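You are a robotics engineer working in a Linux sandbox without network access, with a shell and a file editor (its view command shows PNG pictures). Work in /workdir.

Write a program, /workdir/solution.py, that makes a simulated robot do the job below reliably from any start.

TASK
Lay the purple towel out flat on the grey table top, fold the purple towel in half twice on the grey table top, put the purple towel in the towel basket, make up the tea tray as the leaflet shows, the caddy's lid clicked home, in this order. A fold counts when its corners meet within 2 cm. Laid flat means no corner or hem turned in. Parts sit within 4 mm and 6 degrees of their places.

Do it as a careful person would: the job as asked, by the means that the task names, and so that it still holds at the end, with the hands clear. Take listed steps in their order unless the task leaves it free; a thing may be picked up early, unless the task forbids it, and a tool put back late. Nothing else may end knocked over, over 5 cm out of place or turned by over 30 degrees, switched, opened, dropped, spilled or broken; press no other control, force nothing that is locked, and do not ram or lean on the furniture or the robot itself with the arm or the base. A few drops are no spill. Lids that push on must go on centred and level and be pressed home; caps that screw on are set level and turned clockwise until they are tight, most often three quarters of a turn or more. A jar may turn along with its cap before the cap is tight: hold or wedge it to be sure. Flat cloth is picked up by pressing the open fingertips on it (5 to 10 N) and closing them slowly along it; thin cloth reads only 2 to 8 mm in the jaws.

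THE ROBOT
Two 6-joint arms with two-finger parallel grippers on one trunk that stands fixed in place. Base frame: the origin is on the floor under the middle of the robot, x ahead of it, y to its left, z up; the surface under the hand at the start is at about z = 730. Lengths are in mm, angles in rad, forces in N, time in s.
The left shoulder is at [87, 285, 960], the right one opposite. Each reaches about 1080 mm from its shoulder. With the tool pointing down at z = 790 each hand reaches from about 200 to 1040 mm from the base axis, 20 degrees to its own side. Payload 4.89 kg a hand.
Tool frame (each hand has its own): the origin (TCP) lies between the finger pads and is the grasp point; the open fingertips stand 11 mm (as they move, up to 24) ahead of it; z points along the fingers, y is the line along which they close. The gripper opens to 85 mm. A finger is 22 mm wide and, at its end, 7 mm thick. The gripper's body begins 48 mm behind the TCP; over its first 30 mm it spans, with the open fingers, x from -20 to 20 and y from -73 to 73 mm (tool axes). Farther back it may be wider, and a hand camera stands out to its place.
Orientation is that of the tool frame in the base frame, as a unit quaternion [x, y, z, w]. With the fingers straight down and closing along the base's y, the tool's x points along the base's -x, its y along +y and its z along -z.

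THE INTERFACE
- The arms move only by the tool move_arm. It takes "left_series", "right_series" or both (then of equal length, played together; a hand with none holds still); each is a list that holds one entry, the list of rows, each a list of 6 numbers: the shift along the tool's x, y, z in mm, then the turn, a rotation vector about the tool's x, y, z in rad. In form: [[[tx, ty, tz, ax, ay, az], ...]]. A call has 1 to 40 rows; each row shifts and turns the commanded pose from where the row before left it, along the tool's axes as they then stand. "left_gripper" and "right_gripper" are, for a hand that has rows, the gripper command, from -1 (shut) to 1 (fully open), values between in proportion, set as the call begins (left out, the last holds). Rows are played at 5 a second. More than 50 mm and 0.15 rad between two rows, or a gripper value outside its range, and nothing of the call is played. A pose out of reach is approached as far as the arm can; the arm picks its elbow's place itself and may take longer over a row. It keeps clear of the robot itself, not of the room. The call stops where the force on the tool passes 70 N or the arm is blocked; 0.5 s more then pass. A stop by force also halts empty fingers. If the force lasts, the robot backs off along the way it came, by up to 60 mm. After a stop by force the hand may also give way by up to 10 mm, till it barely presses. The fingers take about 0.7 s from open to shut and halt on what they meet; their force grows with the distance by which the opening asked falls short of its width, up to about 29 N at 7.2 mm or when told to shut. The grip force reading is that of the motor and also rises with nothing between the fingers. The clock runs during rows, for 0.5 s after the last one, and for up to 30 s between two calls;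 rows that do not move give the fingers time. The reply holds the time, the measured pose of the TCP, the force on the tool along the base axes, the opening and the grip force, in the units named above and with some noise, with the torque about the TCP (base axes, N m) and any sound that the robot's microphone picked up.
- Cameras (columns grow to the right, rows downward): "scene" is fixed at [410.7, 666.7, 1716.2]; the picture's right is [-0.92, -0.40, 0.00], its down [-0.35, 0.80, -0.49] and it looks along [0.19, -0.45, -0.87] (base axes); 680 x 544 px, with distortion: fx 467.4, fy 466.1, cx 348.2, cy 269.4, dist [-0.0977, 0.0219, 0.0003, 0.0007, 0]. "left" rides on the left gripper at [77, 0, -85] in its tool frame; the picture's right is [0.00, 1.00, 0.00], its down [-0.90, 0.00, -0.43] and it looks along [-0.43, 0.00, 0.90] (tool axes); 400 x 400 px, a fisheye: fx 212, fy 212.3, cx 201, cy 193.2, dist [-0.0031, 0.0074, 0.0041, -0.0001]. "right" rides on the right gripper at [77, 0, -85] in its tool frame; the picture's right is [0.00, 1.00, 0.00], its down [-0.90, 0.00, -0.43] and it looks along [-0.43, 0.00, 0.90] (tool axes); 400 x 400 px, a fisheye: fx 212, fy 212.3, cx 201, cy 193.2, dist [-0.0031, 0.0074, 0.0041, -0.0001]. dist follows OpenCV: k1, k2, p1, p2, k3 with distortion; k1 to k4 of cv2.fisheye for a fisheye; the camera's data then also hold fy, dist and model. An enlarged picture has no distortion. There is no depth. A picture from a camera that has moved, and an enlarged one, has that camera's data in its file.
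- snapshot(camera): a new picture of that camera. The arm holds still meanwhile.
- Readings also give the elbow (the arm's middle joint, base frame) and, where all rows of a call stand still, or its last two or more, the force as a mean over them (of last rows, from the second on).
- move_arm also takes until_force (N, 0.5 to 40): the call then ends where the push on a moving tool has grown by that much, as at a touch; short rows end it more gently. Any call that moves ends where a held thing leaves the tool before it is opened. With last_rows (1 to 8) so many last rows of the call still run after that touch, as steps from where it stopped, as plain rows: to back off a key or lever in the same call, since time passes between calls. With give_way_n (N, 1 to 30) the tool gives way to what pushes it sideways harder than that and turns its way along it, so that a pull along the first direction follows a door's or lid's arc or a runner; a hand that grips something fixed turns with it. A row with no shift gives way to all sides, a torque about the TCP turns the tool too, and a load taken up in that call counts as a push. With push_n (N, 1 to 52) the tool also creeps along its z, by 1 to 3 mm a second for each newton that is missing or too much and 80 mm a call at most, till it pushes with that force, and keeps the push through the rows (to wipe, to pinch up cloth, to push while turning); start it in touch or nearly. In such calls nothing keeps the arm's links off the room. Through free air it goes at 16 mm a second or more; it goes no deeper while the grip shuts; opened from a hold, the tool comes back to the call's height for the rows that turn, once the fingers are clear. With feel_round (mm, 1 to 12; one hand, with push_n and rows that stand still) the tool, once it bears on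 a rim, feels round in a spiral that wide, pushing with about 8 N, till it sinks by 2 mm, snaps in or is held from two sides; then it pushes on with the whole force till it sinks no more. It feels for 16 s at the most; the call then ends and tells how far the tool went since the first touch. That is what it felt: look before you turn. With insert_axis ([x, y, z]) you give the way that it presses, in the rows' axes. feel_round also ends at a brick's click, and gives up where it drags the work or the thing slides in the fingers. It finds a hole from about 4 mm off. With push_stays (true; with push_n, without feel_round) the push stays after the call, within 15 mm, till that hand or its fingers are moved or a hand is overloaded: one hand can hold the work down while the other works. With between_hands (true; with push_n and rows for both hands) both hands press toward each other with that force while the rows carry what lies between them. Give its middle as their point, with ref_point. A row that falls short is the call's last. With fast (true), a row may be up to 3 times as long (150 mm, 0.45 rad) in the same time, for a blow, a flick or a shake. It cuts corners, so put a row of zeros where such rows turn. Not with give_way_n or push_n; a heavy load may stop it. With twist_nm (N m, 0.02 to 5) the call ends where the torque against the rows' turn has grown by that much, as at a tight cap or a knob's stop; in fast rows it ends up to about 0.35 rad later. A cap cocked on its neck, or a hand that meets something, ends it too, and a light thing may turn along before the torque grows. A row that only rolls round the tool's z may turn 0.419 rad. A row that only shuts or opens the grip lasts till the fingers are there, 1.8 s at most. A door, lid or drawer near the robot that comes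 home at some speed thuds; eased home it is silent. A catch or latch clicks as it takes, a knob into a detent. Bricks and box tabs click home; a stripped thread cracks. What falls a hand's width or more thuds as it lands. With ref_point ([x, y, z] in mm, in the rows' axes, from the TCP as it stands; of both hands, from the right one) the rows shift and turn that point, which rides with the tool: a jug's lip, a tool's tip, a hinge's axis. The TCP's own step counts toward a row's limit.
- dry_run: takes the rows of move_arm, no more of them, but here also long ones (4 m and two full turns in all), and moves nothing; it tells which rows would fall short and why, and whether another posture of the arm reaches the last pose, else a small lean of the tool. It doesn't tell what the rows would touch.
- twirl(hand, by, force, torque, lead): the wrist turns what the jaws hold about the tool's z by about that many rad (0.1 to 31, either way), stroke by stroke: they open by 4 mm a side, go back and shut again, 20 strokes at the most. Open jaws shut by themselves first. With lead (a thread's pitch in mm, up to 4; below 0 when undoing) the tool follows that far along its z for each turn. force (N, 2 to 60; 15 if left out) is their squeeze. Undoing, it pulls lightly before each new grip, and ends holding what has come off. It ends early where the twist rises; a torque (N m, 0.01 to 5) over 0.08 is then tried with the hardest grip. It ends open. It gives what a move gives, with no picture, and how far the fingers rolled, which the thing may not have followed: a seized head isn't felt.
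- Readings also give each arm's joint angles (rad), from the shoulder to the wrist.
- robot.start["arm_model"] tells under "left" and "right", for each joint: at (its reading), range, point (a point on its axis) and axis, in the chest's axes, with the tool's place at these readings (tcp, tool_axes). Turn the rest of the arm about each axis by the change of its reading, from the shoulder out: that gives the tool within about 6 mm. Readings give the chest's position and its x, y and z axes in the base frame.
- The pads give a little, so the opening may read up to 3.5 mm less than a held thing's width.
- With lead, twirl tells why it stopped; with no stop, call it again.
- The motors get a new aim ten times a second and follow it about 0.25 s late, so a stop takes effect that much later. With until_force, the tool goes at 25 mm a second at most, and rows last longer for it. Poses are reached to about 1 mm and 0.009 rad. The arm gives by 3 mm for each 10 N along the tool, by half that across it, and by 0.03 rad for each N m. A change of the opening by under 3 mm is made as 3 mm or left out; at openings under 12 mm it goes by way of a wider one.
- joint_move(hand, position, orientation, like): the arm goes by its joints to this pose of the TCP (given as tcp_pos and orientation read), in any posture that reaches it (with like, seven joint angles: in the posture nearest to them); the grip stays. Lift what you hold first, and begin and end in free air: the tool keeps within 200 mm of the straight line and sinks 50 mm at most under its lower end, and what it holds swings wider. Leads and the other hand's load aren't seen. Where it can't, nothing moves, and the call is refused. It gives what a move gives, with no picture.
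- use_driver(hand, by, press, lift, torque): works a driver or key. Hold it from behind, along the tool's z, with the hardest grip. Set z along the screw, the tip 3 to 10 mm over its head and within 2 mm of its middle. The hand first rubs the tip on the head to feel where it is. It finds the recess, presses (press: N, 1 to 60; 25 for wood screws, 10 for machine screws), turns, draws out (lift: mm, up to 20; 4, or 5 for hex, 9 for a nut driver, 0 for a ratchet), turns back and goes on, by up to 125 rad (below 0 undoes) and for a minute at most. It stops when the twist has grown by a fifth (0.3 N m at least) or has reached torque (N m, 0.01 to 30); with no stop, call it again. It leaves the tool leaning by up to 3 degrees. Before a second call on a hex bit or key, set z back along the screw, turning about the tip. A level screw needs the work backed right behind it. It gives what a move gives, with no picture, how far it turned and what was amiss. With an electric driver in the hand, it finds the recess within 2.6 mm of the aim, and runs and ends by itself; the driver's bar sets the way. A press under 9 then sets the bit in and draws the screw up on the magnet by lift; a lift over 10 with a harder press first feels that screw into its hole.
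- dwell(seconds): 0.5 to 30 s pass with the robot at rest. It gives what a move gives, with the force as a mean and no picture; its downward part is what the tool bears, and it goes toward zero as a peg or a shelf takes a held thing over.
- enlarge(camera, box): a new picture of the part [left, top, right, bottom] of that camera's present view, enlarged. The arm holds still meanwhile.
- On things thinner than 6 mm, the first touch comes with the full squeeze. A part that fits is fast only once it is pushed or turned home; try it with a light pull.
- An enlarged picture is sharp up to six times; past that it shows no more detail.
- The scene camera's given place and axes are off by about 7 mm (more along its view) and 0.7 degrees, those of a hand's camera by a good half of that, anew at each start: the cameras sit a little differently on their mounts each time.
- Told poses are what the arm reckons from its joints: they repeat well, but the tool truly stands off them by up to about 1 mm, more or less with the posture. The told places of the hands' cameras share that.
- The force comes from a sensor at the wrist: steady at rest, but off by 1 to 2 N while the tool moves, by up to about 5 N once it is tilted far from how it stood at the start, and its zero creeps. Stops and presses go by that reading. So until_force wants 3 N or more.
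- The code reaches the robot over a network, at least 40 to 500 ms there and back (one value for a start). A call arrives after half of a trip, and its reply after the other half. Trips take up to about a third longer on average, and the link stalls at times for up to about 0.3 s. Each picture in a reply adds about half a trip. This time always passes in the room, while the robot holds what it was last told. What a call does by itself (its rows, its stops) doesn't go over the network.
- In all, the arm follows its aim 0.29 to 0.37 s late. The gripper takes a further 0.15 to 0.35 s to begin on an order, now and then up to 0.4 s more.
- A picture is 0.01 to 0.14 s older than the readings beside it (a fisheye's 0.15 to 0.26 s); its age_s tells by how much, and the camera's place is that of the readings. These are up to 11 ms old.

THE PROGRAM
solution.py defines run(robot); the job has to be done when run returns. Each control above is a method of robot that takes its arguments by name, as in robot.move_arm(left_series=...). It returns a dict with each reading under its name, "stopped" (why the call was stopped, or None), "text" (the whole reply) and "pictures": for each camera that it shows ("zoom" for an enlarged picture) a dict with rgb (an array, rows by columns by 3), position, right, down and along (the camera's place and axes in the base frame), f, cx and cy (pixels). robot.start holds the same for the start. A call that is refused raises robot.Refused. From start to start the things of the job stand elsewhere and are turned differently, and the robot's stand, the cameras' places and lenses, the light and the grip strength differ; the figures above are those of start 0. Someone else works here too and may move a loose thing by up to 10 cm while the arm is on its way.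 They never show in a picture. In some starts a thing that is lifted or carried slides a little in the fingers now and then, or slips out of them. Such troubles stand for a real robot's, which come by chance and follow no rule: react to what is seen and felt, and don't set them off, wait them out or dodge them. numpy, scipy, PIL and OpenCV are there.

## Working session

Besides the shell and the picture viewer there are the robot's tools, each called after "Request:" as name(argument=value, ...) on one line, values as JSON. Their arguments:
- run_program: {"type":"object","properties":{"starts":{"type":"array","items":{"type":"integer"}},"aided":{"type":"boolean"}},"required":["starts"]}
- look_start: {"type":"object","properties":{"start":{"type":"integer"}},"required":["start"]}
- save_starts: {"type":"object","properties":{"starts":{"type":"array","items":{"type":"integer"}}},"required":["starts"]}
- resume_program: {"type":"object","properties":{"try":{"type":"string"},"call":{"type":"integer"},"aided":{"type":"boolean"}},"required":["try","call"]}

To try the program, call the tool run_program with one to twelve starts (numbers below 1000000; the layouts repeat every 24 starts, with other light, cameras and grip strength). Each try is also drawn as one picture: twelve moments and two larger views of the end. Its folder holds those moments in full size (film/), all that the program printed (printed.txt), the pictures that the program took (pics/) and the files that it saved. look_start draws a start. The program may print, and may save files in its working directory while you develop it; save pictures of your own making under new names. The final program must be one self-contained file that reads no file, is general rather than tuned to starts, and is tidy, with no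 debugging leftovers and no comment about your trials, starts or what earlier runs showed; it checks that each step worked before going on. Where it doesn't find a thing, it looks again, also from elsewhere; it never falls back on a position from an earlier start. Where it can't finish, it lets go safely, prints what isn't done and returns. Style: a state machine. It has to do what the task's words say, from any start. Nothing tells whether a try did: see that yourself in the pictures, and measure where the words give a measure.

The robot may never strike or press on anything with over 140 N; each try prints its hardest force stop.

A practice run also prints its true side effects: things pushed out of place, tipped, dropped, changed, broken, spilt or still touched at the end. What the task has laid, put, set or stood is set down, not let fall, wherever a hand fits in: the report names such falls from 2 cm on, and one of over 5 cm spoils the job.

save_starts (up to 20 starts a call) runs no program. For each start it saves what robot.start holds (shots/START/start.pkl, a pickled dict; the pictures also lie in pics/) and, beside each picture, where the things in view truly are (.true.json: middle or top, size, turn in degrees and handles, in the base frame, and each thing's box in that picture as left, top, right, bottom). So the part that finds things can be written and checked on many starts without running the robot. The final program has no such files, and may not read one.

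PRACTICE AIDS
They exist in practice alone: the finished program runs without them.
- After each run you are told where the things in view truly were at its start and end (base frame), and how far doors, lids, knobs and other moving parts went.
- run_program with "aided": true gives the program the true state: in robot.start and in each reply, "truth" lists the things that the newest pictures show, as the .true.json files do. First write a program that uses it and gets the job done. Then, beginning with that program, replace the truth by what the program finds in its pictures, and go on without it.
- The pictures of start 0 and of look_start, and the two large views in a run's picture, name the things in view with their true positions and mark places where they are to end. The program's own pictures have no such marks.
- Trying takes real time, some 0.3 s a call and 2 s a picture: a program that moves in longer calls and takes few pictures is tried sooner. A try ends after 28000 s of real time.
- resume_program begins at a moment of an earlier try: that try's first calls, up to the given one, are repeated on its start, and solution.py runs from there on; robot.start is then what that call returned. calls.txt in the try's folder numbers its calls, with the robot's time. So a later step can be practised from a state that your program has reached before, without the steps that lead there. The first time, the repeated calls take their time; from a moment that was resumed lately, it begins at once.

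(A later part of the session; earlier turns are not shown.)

```bash
cd /workdir; ls; ls src exp; wc -l src/*.py; cat mk.sh res.sh; cat src/f_towel.py
```

```text
bak
exp
mk.sh
pics
res.sh
runs
shots
solution.py
src
start0
tmp
exp:
asm.py
base.py
data1.py
e1.py
e10.py
e11.py
e12.py
e13.py
e14.py
e2.py
e3.py
e4.py
e5.py
e6.py
e7.py
e8.py
e9.py
full.py
r1.py
r2.py
r3.py
t1.py
t2.py
w1.py

src:
a2_view.py
a3_things.py
a4_world.py
a_geometry.py
b_rig.py
c_survey.py
d_plan.py
dev.py
e_parts.py
f_towel.py
g_job.py
  210 src/a2_view.py
  180 src/a3_things.py
   86 src/a4_world.py
  147 src/a_geometry.py
  207 src/b_rig.py
  195 src/c_survey.py
  137 src/d_plan.py
   99 src/dev.py
  189 src/e_parts.py
  304 src/f_towel.py
  218 src/g_job.py
 1972 total
#!/bin/bash
# dev build: core modules + dev + experiment
cd /workdir; cat $(ls src/[a-z]*_*.py | LC_ALL=C sort -t_ -k1,1) src/dev.py "$@" > solution.py; python3 -c "import solution"
#!/bin/bash
# res.sh RUN CALL exp.py : dev build with the saved state of that call embedded
cd /workdir; python3 - "$1" "$2" <<'PY' > tmp/state.py
import sys,pickle,base64
s=pickle.load(open('/workdir/shots/0/start.pkl','rb'))
print('SAVED=pickle.loads(__import__("base64").b64decode(%r))'%base64.b64encode(open(f'/workdir/runs/{sys.argv[1]}/state{sys.argv[2]}.pkl','rb').read()))
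print('MODEL=pickle.loads(__import__("base64").b64decode(%r))'%base64.b64encode(pickle.dumps(s['arm_model'])))
print('CALL0=',sys.argv[2])
PY
./mk.sh tmp/state.py "${@:3}"
# --------------------------------------------------------------------- towel

def heap_tips(outline):
    """The outline's points that stand out most, as (sharpness, point, outward direction)."""
    low = outline.min(0) - 70
    mask = np.zeros((outline.max(0) - low + 70).astype(int)[::-1], np.float32)
    cv2.fillPoly(mask, [np.round(outline - low).astype(np.int32)], 1.0)

    def cloth_round(radius):
        offsets = ring(0, radius, 0, 150)[:, :2]
        x, y = np.moveaxis(np.round(outline[:, None] + offsets - low).astype(int), -1, 0)
        return mask[y, x], offsets

    near, offsets = cloth_round(30)
    sharpness = 1 - near.mean(1) - cloth_round(65)[0].mean(1)
    tips = []
    for index in np.argsort(-sharpness):
        if sharpness[index] > 0.1 and all(distance(outline[index], tip[1]) > 45 for tip in tips):
            tips.append((sharpness[index], outline[index], -unit(near[index] @ offsets)))
    return tips[:6]


def rectangle_corners(outline):
    """The corners of a four-sided outline, from near left round by near right; None if one is missing."""
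    centre, _, angle = cv2.minAreaRect(outline.astype(np.float32))
    angle = wrap(angle, 90)
    corners = []
    for signs in np.array([(-1, 1), (-1, -1), (1, -1), (1, 1)]):
        points = turned(outline - centre, -angle) * signs
        inward = points[points.sum(1).argmax()] - points
        hems = [points[(np.abs(inward[:, axis]) < 12) & (np.abs(inward[:, 1 - axis] - 22) < 14), axis]
                for axis in (0, 1)]
        if min(map(len, hems)) < 10:
            return None
        corners.append(centre + turned([np.median(hem) for hem in hems] * signs, angle))
    return np.array(corners)


def disorder(view, corners, z):
    """How much of the pattern inside a rectangle runs askew, in its worst quarter."""
    u, v = np.meshgrid(*[np.linspace(0.06, 0.94, 96)] * 2)
    points = np.stack([(1 - u) * (1 - v), u * (1 - v), u * v, (1 - u) * v], -1) @ corners
    light = cv2.GaussianBlur(view.sample(view.tones[..., 1], at_height(points, TABLE_Z + z)), (0, 0), 1.3)
    along, across = np.gradient(light)
    tensor = cv2.GaussianBlur(np.dstack([along * across, along ** 2 + across ** 2]), (0, 0), 2)
    tensor[..., 0] = 2 * np.abs(tensor[..., 0])
    quarters = cv2.resize(tensor, (2, 2), interpolation=cv2.INTER_AREA)
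    return float((quarters[..., 0] / quarters[..., 1]).max())


def side_lengths(corners):
    """The lengths of the near, right, far and left side."""
    return np.linalg.norm(corners - np.roll(corners, -1, 0), axis=1)


def corner_axes(corners):
    """The directions away from the robot and to the left, along a rectangle's sides."""
    left = unit(corners[0] - corners[1] + corners[3] - corners[2]
                + turned(corners[3] - corners[0] + corners[2] - corners[1], 90))
    return turned(left, -90), left


class Towel:
    """Spreads, folds and stows the towel."""

    NEAR_HEM = 34.0
    HANDS_APART = 248.0
    # By the number of folds: the height of the edges, and the limits of the width and the depth.
    FORMS = [(5, (298, 332), (298, 332)), (10, (300, 338), (145, 164)), (14, (145, 180), (145, 174))]

    def __init__(self, rig, world):
        self.rig, self.world = rig, world
        self.zone = None
        self.holders = []
        self.folds = 0
        self.spreads = 0

    def middle(self):
        return (self.world.towel.min(0) + self.world.towel.max(0)) / 2

    def look(self, centre):
        """Take the towel's outline from a picture that shows all of it."""
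        rig, world = self.rig, self.world
        for radius, height in ((225, 430), (260, 490), (260, 490)):
            view = rig.look(rig.nearer(centre), centre, radius, height)
            outline, whole = towel_outline(view, centre, TABLE_Z + self.FORMS[self.folds][0], world.tray)
            if outline is None:
                break
            world.towel = outline
            if whole:
                KEEP(view, outline)
                return view
            centre = self.middle()
        raise Trouble("the towel is not where it was")

    def tidy_corners(self, view):
        """The corners if the towel lies as it should after its folds, with nothing turned in."""
        outline = self.world.towel
        z, widths, depths = self.FORMS[self.folds]
        corners = rectangle_corners(outline)
        if corners is None:
            return None
        sides = side_lengths(corners)
        NOTE("tidy?", self.folds, corners.round().tolist(), sides, depth_inside(outline, corners),
             area(outline) / area(corners), disorder(view, corners, z))
        if self.in_basket():
            widths = depths = (140, 186)
        tidy = (all(low < length < high for length, (low, high) in zip(sides, (widths, depths) * 2))
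                and depth_inside(outline, corners).min() > -13 - 3 * self.folds
                and area(outline) > 0.94 * area(corners)
                and disorder(view, corners, z) < 0.32)
        return corners if tidy else None

    def overhang(self):
        """How far the towel stands out over the basket's rim."""
        basket = self.world.basket
        return box_gap(self.world.towel, basket, basket[3], BASKET_HALF).max()

    def in_basket(self):
        return self.overhang() < 15

    def approach(self, poses, width, start, push):
        """Come down on the cloth with open fingers until they press on it."""
        rig = self.rig
        rig.travel({side: shifted(pose, UP * 70) for side, pose in poses.items()}, grip=width)
        rig.move({side: [shifted(pose, UP * start)] for side, pose in poses.items()}, speed=120)
        rig.grip(poses, width, wait=3 + int(start / 3), push_n=push)
        self.holders = sorted({*self.holders, *poses})

    def pinch_hems(self, hems, width, inset, thickness):
        """Pinch all layers at (point, outward): the outer finger slides on the table, the inner one stays."""
        rig = self.rig

        def pose(side, opening):
            point, outward = hems[side]
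            facing = (1, -1 if side == "left" else 1)
            yaw = max(bearing(outward) + np.array([-90, 90]), key=lambda each: heading(each) @ facing)
            tilt = np.arcsin(min(0.35, thickness / (opening + 7)))
            middle = point - outward * (inset + (width - max(opening, 8)) / 2)
            tip = at_height(middle, TABLE_Z + (opening / 2 + 7) * np.sin(tilt))
            return tip_pose(tip, opening, wrap(yaw), 0, -np.degrees(tilt) * (heading(yaw + 90) @ outward))

        self.approach({side: pose(side, width) for side in hems}, width, 4, 8)
        openings_ = width * np.array([1, 0.66, 0.38, 0])
        for before, after in zip(openings_, openings_[1:]):
            steps = {side: (pose(side, after) - pose(side, before)) * [1, 1, 0, 1, 1, 1] for side in hems}
            rig.move({side: [rig.pose(side) + step] for side, step in steps.items()},
                     speed=max(np.linalg.norm(step[:2]) for step in steps.values()) * 1.7, grip=after, wait=1, push_n=8)
        self.check_hold()

    def check_hold(self):
        if any(self.rig.width(side) < 1.5 for side in self.holders):
            raise Trouble("the towel is not between the fingers")

    def let_go(self, width=30):
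        sides, self.holders = self.holders, []
        self.rig.grip(sides, width)
        self.rig.move({side: [shifted(self.rig.pose(side), UP * 80)] for side in sides}, speed=120)

    def lay_down(self):
        """After trouble, put a towel that is still held on the folding place."""
        if not self.holders:
            return
        self.folds = 0
        if max(self.rig.pose(side)[2] for side in self.holders) > 900:
            self.lay_out(self.HANDS_APART - 30)
        else:
            self.rig.move({side: [with_height(self.rig.pose(side), min(self.rig.pose(side)[2], TABLE_Z + 70))]
                           for side in self.holders}, speed=100)
            self.let_go()

    def tip_grips(self):
        """Poses for both hands on the tips that most likely are neighbouring corners, else for one."""
        rig, world = self.rig, self.world
        discs = world.discs(without="towel")
        options = {side: [] for side in SIDES}
        for (sharpness, point, outward), side in product(heap_tips(world.towel), SIDES):
            yaw = bearing(outward) + (-90 if side == "left" else 90)
            pose = tip_pose(at_height(point - outward * 26, TABLE_Z + 6), 46, wrap(yaw))
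            if rig.arms[side].reaches(pose) and abs(pose[3]) < 135 and world.clearance(discs, pose, 46) > 3:
                options[side].append((sharpness, pose))
        pairs = [(a + b + distance(left, right) / 1500, left, right)
                 for (a, left), (b, right) in product(options["left"], options["right"])
                 if left[1] - right[1] > 130 and distance(left, right) < TOWEL_SIDE - 15]
        if pairs:
            return dict(zip(SIDES, max(pairs, key=lambda pair: pair[0])[1:]))
        singles = [(sharpness, side, pose) for side in SIDES for sharpness, pose in options[side]]
        if not singles:
            raise Trouble("no corner of the towel can be reached")
        _, side, pose = max(singles, key=lambda single: single[0])
        return {side: pose}

    def side_by_side(self, x, y, z, apart):
        """Poses for the holding hands round a point."""
        offsets = (apart / 2, -apart / 2) if len(self.holders) == 2 else (0,)
        return {side: np.array([x, y + offset, z, 0, 0, 0]) for side, offset in zip(self.holders, offsets)}

    def lead(self, stations, apart, **options):
        poses = [self.side_by_side(*station, apart) for station in stations]
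        return self.rig.move({side: [each[side] for each in poses] for side in self.holders}, **options)

    def spread(self):
        """Lift the towel by two corners and draw it onto the table over the front edge."""
        rig, grips = self.rig, self.tip_grips()
        self.folds, self.spreads = 0, self.spreads + 1
        rig.rest(*set(SIDES) - set(grips))
        self.approach(grips, 46, 16, 7)
        for opening in (25, 12, 0):
            rig.grip(grips, opening, push_n=7)
        self.check_hold()
        rig.move({side: [shifted(rig.pose(side), UP * 40)] for side in grips}, speed=80)
        poses = list(grips.values())
        above = (*(np.mean(poses, 0)[:2] - [40, 0]), 1120 if len(grips) == 2 else 1230)
        apart = min(distance(poses[0], poses[-1]), self.HANDS_APART)
        self.lead([above], apart, speed=140)
        if len(grips) == 2:
            taut = self.lead([above], self.HANDS_APART, until_force=5)
            apart = distance(rig.pose("left"), rig.pose("right")) - 10 * taut
        self.check_hold()
        self.lay_out(apart)

    def lay_out(self, apart):
        front, y = self.world.front, self.zone[1]
        high = max(self.rig.pose(side)[2] for side in self.holders)
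        far = front + self.NEAR_HEM + 270
        self.lead([(front - 40, y, high), (front - 40, y, 950)], apart, speed=200, wait=2)
        self.lead([(front + 62, y, 860), (front + 162, y, 800), (far, y, 775), (far, y, 760)], apart, speed=125)
        self.let_go()

    def flip(self, flips, rise):
        """Lead the pinched hems over in an arc. Flips are (start, end, yaw, lean) by hand."""
        self.rig.move({side: [tip_pose(at_height(start + (end - start) * (1 - np.cos(angle)) / 2,
                                                 TABLE_Z + 12 + rise * angle / np.pi + TUNE("h", 100) * np.sin(angle)),
                                       0, yaw, lean) for angle in np.linspace(0, np.pi, 12)[1:]]
                       for side, (start, end, yaw, lean) in flips.items()})
        self.check_hold()
        self.let_go()
        self.folds += 1

    def fold_first(self, corners):
        """Both hands bring the far corners onto the near ones.

        The upper layer goes a little to the left, as it will be the inner one of the second fold.
        """
        away, left = corner_axes(corners)
        hems, flips = {}, {}
        for side, far, near, sign in (("left", 3, 0, 1), ("right", 2, 1, -1)):
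            inward = -left * sign * 20
            hems[side] = (corners[far] + inward, away)
            flips[side] = (corners[far] + inward - away * 30,
                           corners[near] + inward + away * TUNE("f1", 48) + left * TUNE("skew", 9),
                           bearing(away) - 90 * sign, 0)
        self.pinch_hems(hems, 40, 14, 4)
        self.flip(flips, TUNE("z1", 4))

    def fold_second(self, corners):
        """Both hands, one behind the other, bring the right end of the strip onto the left one."""
        away, left = corner_axes(corners)
        hems, flips = {}, {}
        for side, start, end, inward, lean in (("right", 1, 0, TUNE("in2", 25), 25), ("left", 2, 3, -22, 0)):
            hems[side] = (corners[start] + away * inward, -left)
            flips[side] = (hems[side][0] + left * 32, corners[end] + away * inward - left * TUNE("f2", 48),
                           bearing(away), lean)
        self.rig.rest("left")
        self.pinch_hems({"right": hems["right"]}, 44, 14, 8)
        start, _, yaw, lean = flips["right"]
        self.rig.go("right", tip_pose(at_height(start, TABLE_Z + 12), 0, yaw, lean))
        self.pinch_hems({"left": hems["left"]}, 44, 14, 8)
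        self.flip(flips, TUNE("z2", 14))

    def landing(self, side):
        """The path on which a hand lays the hanging towel along one of the basket's diagonals."""
        world, basket = self.world, self.world.basket
        discs = world.discs(without="towel")
        paths = []
        for direction in basket[3] + 45 + 90 * np.arange(4):
            path = [tip_pose(at_height(basket[:2] + heading(direction) * (TUNE("end", 30) - TUNE("run", 170) * (1 - np.cos(angle))),
                                       TABLE_Z + 18 + 190 * np.sin(angle)),
                             0, wrap(direction - 90), 0, -10 * (1 - min(angle, 1)))
                    for angle in np.linspace(np.pi / 2, 0, 7)]
            path.insert(0, with_height(path[0], 1035))
            if all(self.rig.arms[side].reaches(pose) for pose in path) and world.clearance(discs, path[-1], 34) > 2:
                paths.append(path)
        if not paths:
            raise Trouble("the basket cannot be reached")
        return min(paths, key=lambda path: abs(self.rig.arms[side].unwound(path[0])[3]))

    def stow(self, corners):
        """Lift the folded towel by its four corners and lay it into the basket."""
        rig, side = self.rig, "right"
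        path = self.landing(side)
        away, left = corner_axes(corners)
        outward = unit(left - away)
        point = corners[0] - outward * 8
        rig.rest(OTHER[side])
        self.pinch_hems({side: (point, outward)}, 56, 20, 15)
        rig.go(side, *[tip_pose(at_height(point - outward * (40 + 0.1 * height), TABLE_Z + 8 + height),
                                0, bearing(outward) - 90, 0, -20 * max(1 - height / 90, 0))
                       for height in (15, 45, 90, 273)], speed=100, wait=2)
        self.check_hold()
        rig.go(side, path[0], speed=130, wait=4)
        self.check_hold()
        rig.go(side, *path[1:], speed=80, wait=2)
        self.let_go(34)
```

```bash
cd /workdir; cat src/a_geometry.py src/b_rig.py src/g_job.py src/dev.py exp/full.py exp/r3.py
```

```text
"""Fold the purple towel into its basket, then make up the tea tray.

Lengths are in mm and angles in degrees, in the robot's base frame. A tool pose
is [x, y, z, yaw, lean, roll]: with all angles zero the fingers point straight
down and close along y. Lean tips them toward the yawed x, roll toward the yawed y.
"""
from collections import Counter
from dataclasses import dataclass
from itertools import chain, product

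import cv2
import numpy as np
from scipy.optimize import least_squares
from scipy.spatial.transform import Rotation

SIDES = ("left", "right")
OTHER = {"left": "right", "right": "left"}
UP = np.array([0.0, 0.0, 1.0])
TOOL_DOWN = np.diag([-1.0, 1.0, -1.0])
CAMERA_ON_TOOL = np.array([77.0, 0.0, -85.0])
FULL_OPEN = 85.0
TABLE_Z = 730.0
TABLE_LENGTH = 1360.0
TABLE_MARGIN = 10.0


class Trouble(Exception):
    """A step did not work and has to be tried afresh."""


class Replan(Trouble):
    """A step has to be planned anew, but what is known of the table still holds."""


# ---------------------------------------------------------------- geometry

def unit(vector):
    vector = np.asarray(vector, float)
    return vector / max(np.linalg.norm(vector), 1e-9)


def distance(a, b):
    return float(np.linalg.norm(np.asarray(a, float)[:2] - np.asarray(b, float)[:2]))


def heading(angle):
    angle = np.radians(angle)
    return np.stack([np.cos(angle), np.sin(angle)], -1)


def bearing(vector):
    return float(np.degrees(np.arctan2(vector[1], vector[0])))


def wrap(angle, period=360.0):
    return (angle + period / 2) % period - period / 2


def turned(points, angle):
    """Points (x, y or x, y, z) turned about the vertical."""
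    points = np.array(points, float)
    cos, sin = heading(angle)
    points[..., :2] = points[..., :2] @ np.array([[cos, sin], [-sin, cos]])
    return points


def at_height(points, z):
    points = np.asarray(points, float)[..., :2]
    return np.concatenate([points, np.broadcast_to(z, points.shape[:-1])[..., None]], -1)


def segment_gap(points, a, b):
    """Distance of points from the line segment a-b, in plan."""
    offsets = np.asarray(points, float)[..., :2] - a[:2]
    along = b[:2] - a[:2]
    share = np.clip(offsets @ along / max(along @ along, 1e-9), 0, 1)
    return np.linalg.norm(offsets - share[..., None] * along, axis=-1)


def box_gap(points, centre, yaw, half):
    """Distance of points from a rectangle, in plan; negative inside."""
    excess = np.abs(turned(np.asarray(points, float)[..., :2] - centre[:2], -yaw)) - half
    return np.linalg.norm(np.maximum(excess, 0), axis=-1) + np.minimum(excess.max(-1), 0)


def rotation(vector):
    return cv2.Rodrigues(np.array(vector, float))[0]


def tool_axes(pose):
    yaw, lean, roll = np.radians(pose[3:])
    return rotation([0, 0, yaw]) @ rotation([roll, -lean, 0]) @ TOOL_DOWN


def pose_from(position, axes):
    fingers = axes[:, 2]
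    tilt = unit(fingers[:2]) * np.arccos(np.clip(-fingers[2], -1, 1))
    upright = rotation([-tilt[1], tilt[0], 0]) @ axes @ TOOL_DOWN
    yaw = bearing(upright[:2, 0])
    return np.array([*position, yaw, *np.degrees(turned(tilt, -yaw))])


def shifted(pose, shift):
    return np.concatenate([pose[:3] + shift, pose[3:]])


def with_height(pose, z):
    return shifted(pose, UP * (z - pose[2]))


def backed_off(pose, length):
    return shifted(pose, -length * tool_axes(pose)[:, 2])


def carried(pose, start, end):
    """A pose moved along with a thing that goes from one place (x, y, z, yaw) to another."""
    turn = end[3] - start[3]
    return np.array([*(end[:3] + turned(pose[:3] - start[:3], turn)), pose[3] + turn, *pose[4:]])


def local_point(place, offset):
    """A point given in a thing's own frame, in the base frame."""
    return place[:3] + turned(offset, place[3])


def tips_ahead(width):
    """How far the fingertips stand ahead of the TCP at an opening."""
    return float(np.interp(width, [0, 20, 40, 60, 85], [24, 23.5, 21.5, 18, 11]))


def tip_pose(tip, width, yaw, lean=0.0, roll=0.0):
    """The tool pose that puts the middle of the fingertips at a point."""
    return backed_off(np.array([*tip, yaw, lean, roll], float), tips_ahead(width))


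def gripper_points(width):
    """Points on the gripper's hull, in tool axes."""
    half, tip = width / 2, tips_ahead(width)
    rows = [(11, half + 1, tip), (11, half + 7, tip), (8, half + 14, tip - 6),
            (11, half + 7, tip - 20), (8, half + 14, tip - 22), (13, half + 14, tip - 40),
            (15, half + 33, tip - 45), (15, (half + 105) / 2, tip - 68), (15, 71, tip - 88),
            (20, 20, -48), (38, 20, -100), (20, 38, -100), (45, 20, -170), (20, 45, -170)]
    points = [(sx * x, sy * y, z) for x, y, z in rows for sx in (-1, 0, 1) for sy in (-1, 1)]
    camera = [(63, -93), (85, -82), (100, -110), (-31, -83), (-57, -83)]
    return np.array(points + [(x, y, z) for x, z in camera for y in (-19, 0, 19)], float)


# -------------------------------------------------------------------- robot

class Arm:
    """What one arm can reach without changing its posture."""

    ROLL_LIMIT = 166.0

    def __init__(self, side, start):
        model = start["arm_model"][side]
        point, axis = np.array(model["point"]), np.array(model["axis"])
        across = axis[1]

        def in_plane(vector):
            return np.linalg.norm(vector - across * (vector @ across))

        self.base = point[0] + start["chest position"]
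        self.offset = (point[5] - point[0]) @ across
        self.span = in_plane(point[3] - point[1]) + in_plane(point[4] - point[3])
        self.wrist_link = abs((point[6] - point[5]) @ axis[5])
        self.hand_length = abs((model["tcp"] - point[5]) @ axis[6])
        self.right_limit = -520.0

    def posture(self, pose):
        """The forearm's far end, the normal of the arm's plane and the wrist's roll."""
        axes = tool_axes(pose)
        wrist = pose[:3] - self.hand_length * axes[:, 2] - self.base
        sine = np.clip(self.offset / np.hypot(*wrist[:2]), -1, 1)
        across = at_height(heading(bearing(wrist) - np.degrees(np.arcsin(sine)) + 90), 0.0)
        outward = unit(np.cross(axes[:, 2], across))
        roll = np.degrees(np.arctan2(-axes[:, 1] @ outward, -axes[:, 0] @ outward))
        return wrist - self.wrist_link * outward - self.offset * across, across, roll

    def reaches(self, pose, spare=10.0):
        forearm, across, roll = self.posture(pose)
        return bool(178 < np.linalg.norm(forearm) < self.span - spare
                    and abs(roll) < self.ROLL_LIMIT
                    and abs(tool_axes(pose)[:, 2] @ across) < 0.85
                    and self.base[1] + forearm[1] > self.right_limit)

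    def unwound(self, pose):
        """The same pose, its yaw counted the way the wrist gets there."""
        _, across, roll = self.posture(pose)
        natural = bearing(across) - 90 + roll
        pose = np.array(pose, float)
        pose[3] = natural + wrap(pose[3] - natural)
        return pose


class Rig:
    """Moves, grips and pictures, in poses of the base frame."""

    SAFE_Z = 885.0
    VIEW_BIAS = 5.0

    def __init__(self, robot):
        self.robot = robot
        self.reading = robot.start
        self.snaps = 0
        self.arms = {side: Arm(side, robot.start) for side in SIDES}
        self.lenses = {side: robot.start["pictures"][side] for side in SIDES}
        self.mounts = {side: np.zeros(6) for side in SIDES}
        self.greys = {side: None for side in SIDES}
        self.rest_poses = {"left": np.array([370.0, 520, 1020, 0, 0, 0]),
                           "right": np.array([370.0, -380, 1020, 0, 0, 0])}
        self.camera_axes = {side: tool_axes(self.pose(side)).T @ View(self.lenses[side]).axes
                            for side in SIDES}

    def pose(self, side):
        axes = Rotation.from_quat(self.reading[side + "_orientation"]).as_matrix()
        return self.arms[side].unwound(pose_from(self.reading[side + "_tcp_pos"], axes))

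    def width(self, side):
        return self.reading[side + "_grip_width"]

    def force(self, side):
        return np.array(self.reading[side + "_contact_force"])

    def move(self, paths, speed=220.0, grip=None, wait=0, **options):
        """Lead each hand through its poses, in step. True if a touch ended the move."""
        tracks = {side: [self.pose(side)] for side in paths}
        for goals in zip(*paths.values()):
            legs = {side: self.arms[side].unwound(goal) - tracks[side][-1]
                    for side, goal in zip(paths, goals)}
            count = max(max(np.linalg.norm(leg[:3]) * 5 / speed,
                            (abs(leg[3]) + np.linalg.norm(leg[4:])) / 8, 1)
                        for leg in legs.values())
            count = int(np.ceil(count))
            for side, leg in legs.items():
                origin = tracks[side][-1]
                tracks[side] += [origin + leg * (i + 1) / count for i in range(count)]
        series = {side: self._rows(track) + [[0.0] * 6] * wait for side, track in tracks.items()}
        for first in range(0, len(next(iter(series.values()))), 40):
            call = dict(options)
            for side, rows in series.items():
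                call[side + "_series"] = [rows[first:first + 40]]
                if grip is not None:
                    call[side + "_gripper"] = float(np.clip(2 * grip / FULL_OPEN - 1, -1, 1))
            self.reading = self.robot.move_arm(**call)
            self.snaps += "heard: snap" in self.reading["text"]
            stopped = self.reading["stopped"]
            if stopped and "until_force" in options and "as was asked" in stopped:
                return True
            if stopped:
                raise Trouble(stopped)
        for side, track in tracks.items():
            if "push_n" not in options and np.linalg.norm(self.pose(side)[:3] - track[-1][:3]) > 25:
                raise Trouble(f"the {side} hand fell short of its goal")
        return False

    @staticmethod
    def _rows(track):
        rows = []
        for here, there in zip(track, track[1:]):
            axes = tool_axes(here)
            turn = Rotation.from_matrix(axes.T @ tool_axes(there)).as_rotvec()
            rows.append([float(v) for v in (*(axes.T @ (there[:3] - here[:3])), *turn)])
        return rows

    def go(self, side, *poses, **options):
        return self.move({side: list(poses)}, **options)

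    def grip(self, sides, width, wait=3, **options):
        self.move({side: [] for side in sides}, grip=width, wait=wait, **options)

    def settle(self, side, pose):
        """Take out what is left between the hand and a pose close by."""
        for _ in range(2):
            error = self.pose(side) - self.arms[side].unwound(pose)
            if np.linalg.norm(error[:3]) < 0.35 and np.abs(error[3:]).max() < 0.25:
                break
            self.go(side, pose, wait=1)

    def travel(self, goals, **options):
        """Take empty hands to poses, passing over everything on the table."""
        paths = {}
        for side, goal in goals.items():
            here = self.pose(side)
            paths[side] = [with_height(here, max(here[2], self.SAFE_Z)),
                           with_height(goal, max(goal[2], self.SAFE_Z)), goal]
        self.move(paths, **options)

    def rest(self, *sides):
        away = {side: self.rest_poses[side] for side in sides
                if np.linalg.norm(self.pose(side)[:3] - self.rest_poses[side][:3]) > 30}
        if away:
            self.travel(away)

    def withdraw(self):
        """Ease the fingers of a low hand open and draw it out upward."""
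        for side in SIDES:
            pose = self.pose(side)
            if pose[2] < self.SAFE_Z - 5:
                self.grip([side], self.width(side) + 12)
                pose = backed_off(pose, 25)
                self.go(side, pose, with_height(pose, self.SAFE_Z + 25), speed=100)

    def make_way(self, side, *poses):
        """Send the other hand to its rest if it is near where this one is going."""
        other = self.pose(OTHER[side])
        sign = 1 if side == "left" else -1
        if min(sign * (pose[1] - other[1]) for pose in (self.pose(side), *poses)) < 420:
            self.rest(OTHER[side])

    def view_pose(self, side, target, height, offset=(0.0, 0.0)):
        """A pose whose camera looks on a point from as nearly above as the arm allows."""
        arm = self.arms[side]
        inward = np.sign(self.rest_poses[side][1] * 0.5 - target[1])
        steps = [(back, aside) for back in range(0, 440, 30) for aside in range(0, 330, 40)]
        for back, aside in sorted(steps, key=lambda step: np.hypot(*step)):
            aside *= inward
            camera = np.array([target[0] - back + offset[0], target[1] + aside + offset[1],
                               TABLE_Z + height])
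            lean, roll = np.degrees(np.arctan2(target[:2] - camera[:2], height))
            pose = np.array([*camera, 0, lean - self.VIEW_BIAS, roll / 2])
            pose = shifted(pose, -tool_axes(pose) @ CAMERA_ON_TOOL)
            if arm.reaches(pose):
                return pose
        raise Trouble("no place to look from")

    def picture(self, side, target, radius):
        """An enlarged picture of what lies within a radius of a point."""
        pose = self.pose(side)
        axes = tool_axes(pose)
        lens = View(self.lenses[side])
        lens.position, lens.axes = pose[:3] + axes @ CAMERA_ON_TOOL, axes @ self.camera_axes[side]
        middle = lens.project(target)
        size = lens.rgb.shape[0]
        half = lens.focal[0] * np.arctan(radius / np.linalg.norm(target - lens.position))
        half = int(np.clip(half, size / 12, size / 3))
        left, top = (int(v) for v in np.clip(middle - half, 0, size - 2 * half))
        reply = self.robot.enlarge(camera=side, box=[left, top, left + 2 * half, top + 2 * half])
        return self.view(side, reply["pictures"]["zoom"])

    def view(self, side, picture):
        return View(picture, self.mounts[side], self.greys[side])

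    def nearer(self, point):
        return min(SIDES, key=lambda side: distance(self.arms[side].base, point))

    def look(self, side, target, radius, height, offset=(0.0, 0.0)):
        target = at_height(target, TABLE_Z + 15)
        pose = self.view_pose(side, target, height, offset)
        self.make_way(side, pose)
        self.travel({side: pose}, grip=FULL_OPEN, wait=2)
        return self.picture(side, target, radius)


# ----------------------------------------------------------------------- job

class Job:
    """The state machine: each state does one step, checks it and names the next state."""

    MOST_VISITS = {"survey": 16, "make_room": 40, "spread": 8, "assemble": 45, "recover": 30}

    def __init__(self, robot):
        self.rig, self.world = Rig(robot), World()
        self.surveyor = Surveyor(self.rig, self.world)
        self.planner = Planner(self.rig, self.world)
        self.mover = Mover(self.rig, self.world)
        self.towel = Towel(self.rig, self.world)
< truncated lines 368-380 >
...     STATE(self, state)
            try:
                state = getattr(self, state)()
            except Replan as reason:
                print(f"Planning anew: {reason}.")
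            except self.failures as reason:
                print(f"Trouble in '{state}': {reason}.")
                NOTE("TROUBLE", state, reason)
                state = "recover"
        self.finish()

    # States

    def survey(self):
        missing = self.surveyor.survey()
        NOTE("missing", missing)
        if self.stowed:
            return "return_tray"
        if "towel" in missing:
            raise Trouble("the towel was not found")
        return "make_room"

    def make_room(self):
        """Clear the folding place, one part at a time, and slide the tray aside if need be."""
        world, towel = self.world, self.towel
        towel.look(towel.middle())
        towel.zone, shift = self.choose_folding_place()
        NOTE("zone", towel.zone, shift)

        def gap(points):
            return np.min([box_gap(points, towel.zone, 0, np.full(2, TOWEL_SIDE / 2)) - 48,
                           -depth_inside(world.towel, points[:, :2]) - 35, self.tray_lane(points, shift)], 0)

        self.clear(gap)
        if shift:
            world.set_tray(self.surveyor.measure("tray", world.tray))
            if self.tray_home is None:
                self.tray_home = world.tray
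            self.mover.slide_tray(shift)
            world.set_tray(self.surveyor.measure("tray", world.tray))
        return self.judge_towel(towel.middle())

    def judge_towel(self, centre):
        """Look at the towel and name the state that it needs next."""
        self.corners = self.towel.tidy_corners(self.towel.look(centre))
        JUDGED(self)
        if self.corners is None:
            return "spread"
        if self.towel.in_basket():
            self.stowed = True
            return "return_tray"
        return ("fold_first", "fold_second", "stow")[self.towel.folds]

    def spread(self):
        self.towel.spread()
        return self.judge_towel(self.towel.zone)

    def fold_first(self):
        self.towel.fold_first(self.corners)
        return self.judge_towel(self.corners.T @ [3, 3, 1, 1] / 8)

    def fold_second(self):
        self.towel.fold_second(self.corners)
        return self.judge_towel(self.corners.T @ [3, 1, 1, 3] / 8)

    def stow(self):
        self.world.basket = self.surveyor.measure("basket", self.world.basket)
        self.towel.stow(self.corners)
        return self.judge_towel(self.world.basket[:2])

    def return_tray(self):
        world = self.world
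        if not world.top_parts():
            world.set_tray(self.surveyor.measure("tray", world.tray))
        if self.tray_home is not None:
            shift = self.tray_home[1] - world.tray[1]
            if abs(shift) > 12:
                self.clear(lambda points: self.tray_lane(points, shift))
                self.mover.slide_tray(shift)
                return "return_tray"
            self.tray_home = None
        return "assemble"

    def assemble(self):
        """Make one move toward the leaflet's next step."""
        world, planner = self.world, self.planner
        step = next((step for step in LEAFLET if not world.seated(step)), None)
        if step is None:
            return "inspect"
        seat = world.seat(step)
        parts = sorted((part for part in world.loose_parts() if part.kind == step.kind),
                       key=lambda part: distance(part.place, seat))
        if not parts:
            raise Trouble(f"the {step.kind} was not found")
        self.clear(lambda points: box_gap(points, world.tray, world.tray[3], TRAY_HALF - 12), but=parts[0])
        move = first(planner.to_seat(part, seat) for part in parts)
        if move:
            NOTE("seat", move.part.kind, move.part.place, move.side, move.grasp.at(move.part.place), move.target)
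            self.mover.seat(move, step)
            move.part.step = step
            self.surveyor.check_seat(move.part)
            return "assemble"
        neighbours = sorted((other for other in world.loose_parts() if other not in parts),
                            key=lambda other: distance(other.place, parts[0].place))
        move = first(chain((planner.to_spot(part, seat=seat) for part in parts),
                           (planner.to_spot(other, lambda points: np.linalg.norm(points - parts[0].place[:2], axis=1) - 150)
                            for other in neighbours[:2])))
        if move is None:
            raise Trouble(f"the {step.kind} cannot be reached")
        NOTE("relay", move.part.kind, move.part.place, move.side, move.grasp.at(move.part.place), move.target)
        self.mover.park(move)
        return "assemble"

    def inspect(self):
        """A last look at the finished tray."""
        if not all(map(self.world.seated, LEAFLET)):
            return "assemble"
        for part in self.world.top_parts():
            self.surveyor.check_seat(part)
        return None

    def recover(self):
        """Put down whatever is held and take the hands out, so that the table can be read anew."""
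        for step in (self.towel.lay_down, self.mover.put_back, self.rig.withdraw):
            try:
                step()
            except self.failures as reason:
                print(f"Trouble while recovering: {reason}.")
        self.towel.holders, self.mover.holding = [], None
        return "survey"

    def finish(self):
        self.recover()
        try:
            self.rig.rest(*SIDES)
        except self.failures as reason:
            print(f"The hands did not reach their rest: {reason}.")
        undone = ["the towel"] * (not self.stowed) + [step.kind for step in LEAFLET if not self.world.seated(step)]
        print("Not done: " + ", ".join(undone) + "." if undone else "The job is done.")

    # Helpers

    def choose_folding_place(self):
        """Where the towel will lie flat, and how far the tray has to make room for it."""
        world, half = self.world, np.full(2, TOWEL_SIDE / 2)
        x = world.front + Towel.NEAR_HEM + half[0]
        tray, basket = wall_discs(world.tray, TRAY_HALF, 20), wall_discs(world.basket, BASKET_HALF, 28)
        away = np.sign(world.tray[1] - world.basket[1])
        choices = []
        for shift, y in product(away * np.arange(0, 200, 10), np.arange(world.right + 200, world.left - 200, 5)):
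            zone = np.array([x, y])
            spare = min(box_gap(tray[:, :2] + [0, shift], zone, 0, half).min() - 22,
                        box_gap(basket, zone, 0, half).min() - 42)
            if spare > -12 and all(self.rig.arms[side].reaches(np.array([x + half[0], y + sign * half[1], 760, 0, 0, 0]))
                                  for side, sign in zip(SIDES, (1, -1))):
                crowd = sum(box_gap(part.place, zone, 0, half) < 78 for part in world.loose_parts())
                choices.append((100 * (shift != 0) + abs(shift) + 12 * crowd - 3 * min(spare, 12) - 10 * min(spare, 0), y, shift))
        if not choices:
            raise Trouble("there is no room to spread the towel")
        _, y, shift = min(choices)
        return np.array([x, y]), shift

    def tray_lane(self, points, shift):
        """How far points are from what the tray and the hand need to slide by a shift."""
        tray = self.world.tray
        if not shift:
            return np.full(len(points), np.inf)
        gaps = [box_gap(points, tray[:2] + [0, shift * share], tray[3], TRAY_HALF) - 12 for share in (0.5, 1)]
        hand = tray[:2] + [0, shift + np.sign(shift) * 120]
        return np.min([*gaps, np.linalg.norm(points[:, :2] - hand, axis=1) - 60], 0)

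    def clear(self, gap, but=None):
        """Park the loose parts that reach into a region, given by the distance from it."""
        for _ in range(len(LEAFLET) + 1):
            in_the_way = [part for part in self.world.loose_parts()
                          if part is not but and (gap(part.discs()) < part.discs()[:, 2]).any()]
            if not in_the_way:
                return
            move = first(self.planner.to_spot(part, lambda points: gap(points) - 8)
                         for part in sorted(in_the_way, key=lambda part: -part.place[1]))
            if move is None:
                break
            NOTE("park", move.part.kind, move.part.place, move.side, move.grasp.at(move.part.place), move.target)
            self.mover.park(move)
        raise Trouble(f"the {in_the_way[0].kind} cannot be moved out of the way")


def first(candidates):
    return next(filter(None, candidates), None)


def run(robot):
    Job(robot).run()
# ======================= DEV ONLY =======================
import json, os, pickle, time, sys
def start_no():
    try: return int(os.getcwd().split('start')[-1])
    except Exception: return 0
LOG=open('log.txt','a') if 'runs' in os.getcwd() else sys.stdout
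def log(*a):
    np.set_printoptions(precision=1,suppress=True,linewidth=200)
    print(*a,file=LOG,flush=True)
class Spy:
    """wraps robot: logs calls, keeps truth"""
    def __init__(s,robot):
        s.robot=robot; s.start=robot.start; s.Refused=robot.Refused; s.truth={}; s.n=0; s.note(robot.start); s.t0=time.time()
    def note(s,r):
        L=r.get('truth') or []
        for n in {t['name'] for t in L}:
            new=[t for t in L if t['name']==n]
            if n=='celadon cup' and len(new)==1 and n in s.truth:
                old=sorted(s.truth[n],key=lambda t:distance(t['centre'],new[0]['centre']))
                if len(old)==2: new=new+old[1:]
                elif distance(old[0]['centre'],new[0]['centre'])>50: new=new+old
            s.truth[n]=new
    def __getattr__(s,name):
        f=getattr(s.robot,name)
        def g(**k):
            r=f(**k); s.n+=1; s.note(r); s.last=r
            if name=='move_arm':
                for h in SIDES:
                    if h+'_series' in k:
                        p=pose_from(r[h+'_tcp_pos'],Rotation.from_quat(r[h+'_orientation']).as_matrix())
                        log(f"   #{s.n} {r['clock']} {h[0]} {np.round(p,1).tolist()} F{r[h+'_contact_force']} w{r[h+'_grip_width']} g{r[h+'_grip_force']} j{r[h+'_joint angles'][6]*57.3:.0f}",{a:b for a,b in k.items() if not a.endswith(('series','gripper'))} or '',(r['stopped'] or '')[:90],[l[:200] for l in r['text'].split('\n') if not l.startswith(('left','right','chest','clock','stopped'))] or '')
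            else: log(f'   #{s.n} {name} {k}')
            return r
        return g
def keep(name,view,**extra):
    with open(name+'.pkl','wb') as f: pickle.dump(dict(picture={k:v for k,v in view.picture.items() if k!='rgb'},png=cv2.imencode('.png',view.rgb)[1],**extra),f)
def NOTE(*a): log('  *',*[round(float(x),2) if isinstance(x,(float,np.floating)) else x for x in a])
NAMES={'teapot':'clay teapot','strainer':'tea strainer','teapot lid':'clay teapot lid','caddy':'copper caddy','inner lid':'inner caddy lid','outer lid':'outer caddy lid','cup':'celadon cup','sweet':'wrapped sweet','tray':'lacquer tea tray','basket':'towel basket'}
def true_place(spy,kind,near):
    L=spy.truth.get(NAMES[kind])
    if not L: return None
    t=min(L,key=lambda t:distance(t['centre'],near)); c=np.array(t['centre'][:2],float)
    if kind=='teapot': c-=turned([-10,-21.5],t['yaw'])
    return np.array([*c,t['foot_top_z'][0],t['yaw'],t['tilt']])
KN=[0]
def KEEP(view,outline): KN[0]+=1; keep(f'towel{KN[0]}',view,outline=outline,grey=view.grey,position=view.position,axes=view.axes)
TUNES={}
def TUNE(k,v): return TUNES.get(k,v)
def towel_truth(spy,label):
    t=spy.truth['purple towel'][0]; k=np.array(t['own_corners']); log('TOWEL',label,k.astype(int).tolist(),t['lies_open'],t['top_z']); return k
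def world_errors(spy,world):
    for kind,p in [('tray',world.tray),('basket',world.basket)]+[(q.kind,q.place) for q in world.parts]:
        t=true_place(spy,kind,p)
        if t is not None: log('  err',kind,p,t[:2]-p[:2],round(wrap(t[3]-p[3],90 if kind=='basket' else 360),1) if kind in('tray','basket','teapot','sweet') else '')
def dump_state(job,name='state.pkl'):
    w=job.world; d={k:v for k,v in vars(w).items() if k!='parts'}
    d['parts']=[(p.kind,p.place,None if p.step is None else [i for i,s in enumerate(LEAFLET) if s is p.step][0]) for p in w.parts]
    pickle.dump((d,job.rig.mounts,job.rig.greys,job.towel.zone,job.tray_home,job.towel.folds,job.stowed,job.corners),open(name,'wb'))
def load_state(job,state):
    d,job.rig.mounts,job.rig.greys,job.towel.zone,job.tray_home,job.towel.folds,job.stowed,job.corners=state
    vars(job.world).update(d); job.world.parts=[Part(k,np.array(p),None if i is None else LEAFLET[i]) for k,p,i in d['parts']]
    job.rig.arms['right'].right_limit=job.world.right+30; job.surveyor.calibrated=set(SIDES)

SPY=[None]
def spread_of(k): return max(distance(a,b) for a in k for b in k)
def STATE(job,state):
    spy=SPY[0]; log(f'=== {state} call {spy.n} real {time.time()-spy.t0:.0f}')
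    if job.world.tray is not None:
        try: dump_state(job,f'state{spy.n}.pkl')
        except Exception as e: log('dump',e)
def JUDGED(job):
    spy=SPY[0]
    if 'purple towel' in spy.truth:
        t=spy.truth['purple towel'][0]; k=np.array(t['own_corners'])
        log('TOWEL folds',job.towel.folds,'ok' if job.corners is not None else 'BAD','spread %.0f'%spread_of(k),k.astype(int).tolist(),t['lies_open'],t['top_z'])
def KEEP_PART(view,part,seat,found):
    KN[0]+=1; spy=SPY[0]; t=true_place(spy,part.kind,seat); tt=true_place(spy,'tray',seat)
    keep(f'part{KN[0]}',view,kind=part.kind,seat=seat,found=found,true=t,grey=view.grey,position=view.position,axes=view.axes)
    if t is not None and tt is not None:
        s=local_point(tt[:4],(*part.step.seat,0)); log('PART',part.kind,'true off',t[:2]-s[:2],'z',t[2],'yaw',round(wrap(t[3]-tt[3]),1),'tilt',t[4],'tray err',tt[:2]-SPY[1].world.tray[:2])
def resumed(robot):
    spy=Spy(robot); spy.n=CALL0
    pics={h:spy.snapshot(camera=h)['pictures'][h] for h in SIDES}
    r=spy.move_arm(left_series=[[[0.]*6]],right_series=[[[0.]*6]])
    spy.start={**r,'pictures':pics,'arm_model':MODEL}
    job=Job(spy); SPY[:]=[spy,job]; load_state(job,SAVED); return spy,job
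def dev_run(robot,at=None):
    import traceback
    if at: spy,job=resumed(robot)
    else: spy=Spy(robot); job=Job(spy); SPY[:]=[spy,job]
    job.MOST_VISITS={**job.MOST_VISITS,'survey':TUNE('surveys',5)}
    try: job.run(*([at] if at else []))
    except Exception: log(traceback.format_exc()); print(traceback.format_exc())
    log('real',time.time()-spy.t0)
def KEEP_FAIL(view,kind,place):
    KN[0]+=1; keep(f'fail{KN[0]}',view,kind=kind,place=place,grey=view.grey,position=view.position,axes=view.axes); log('saved fail',KN[0])
def TRUE_OFF(kind,expected,pose):
    t=true_place(SPY[0],kind,expected)
    return '' if t is None else ('true',turned(t[:3]-expected[:3],-pose[3]),'tilt',t[4])
def run(robot):
    TUNES.update(surveys=4)
    dev_run(robot)
def run(robot):
    TUNES.update(surveys=2)
    dev_run(robot,'assemble')
```

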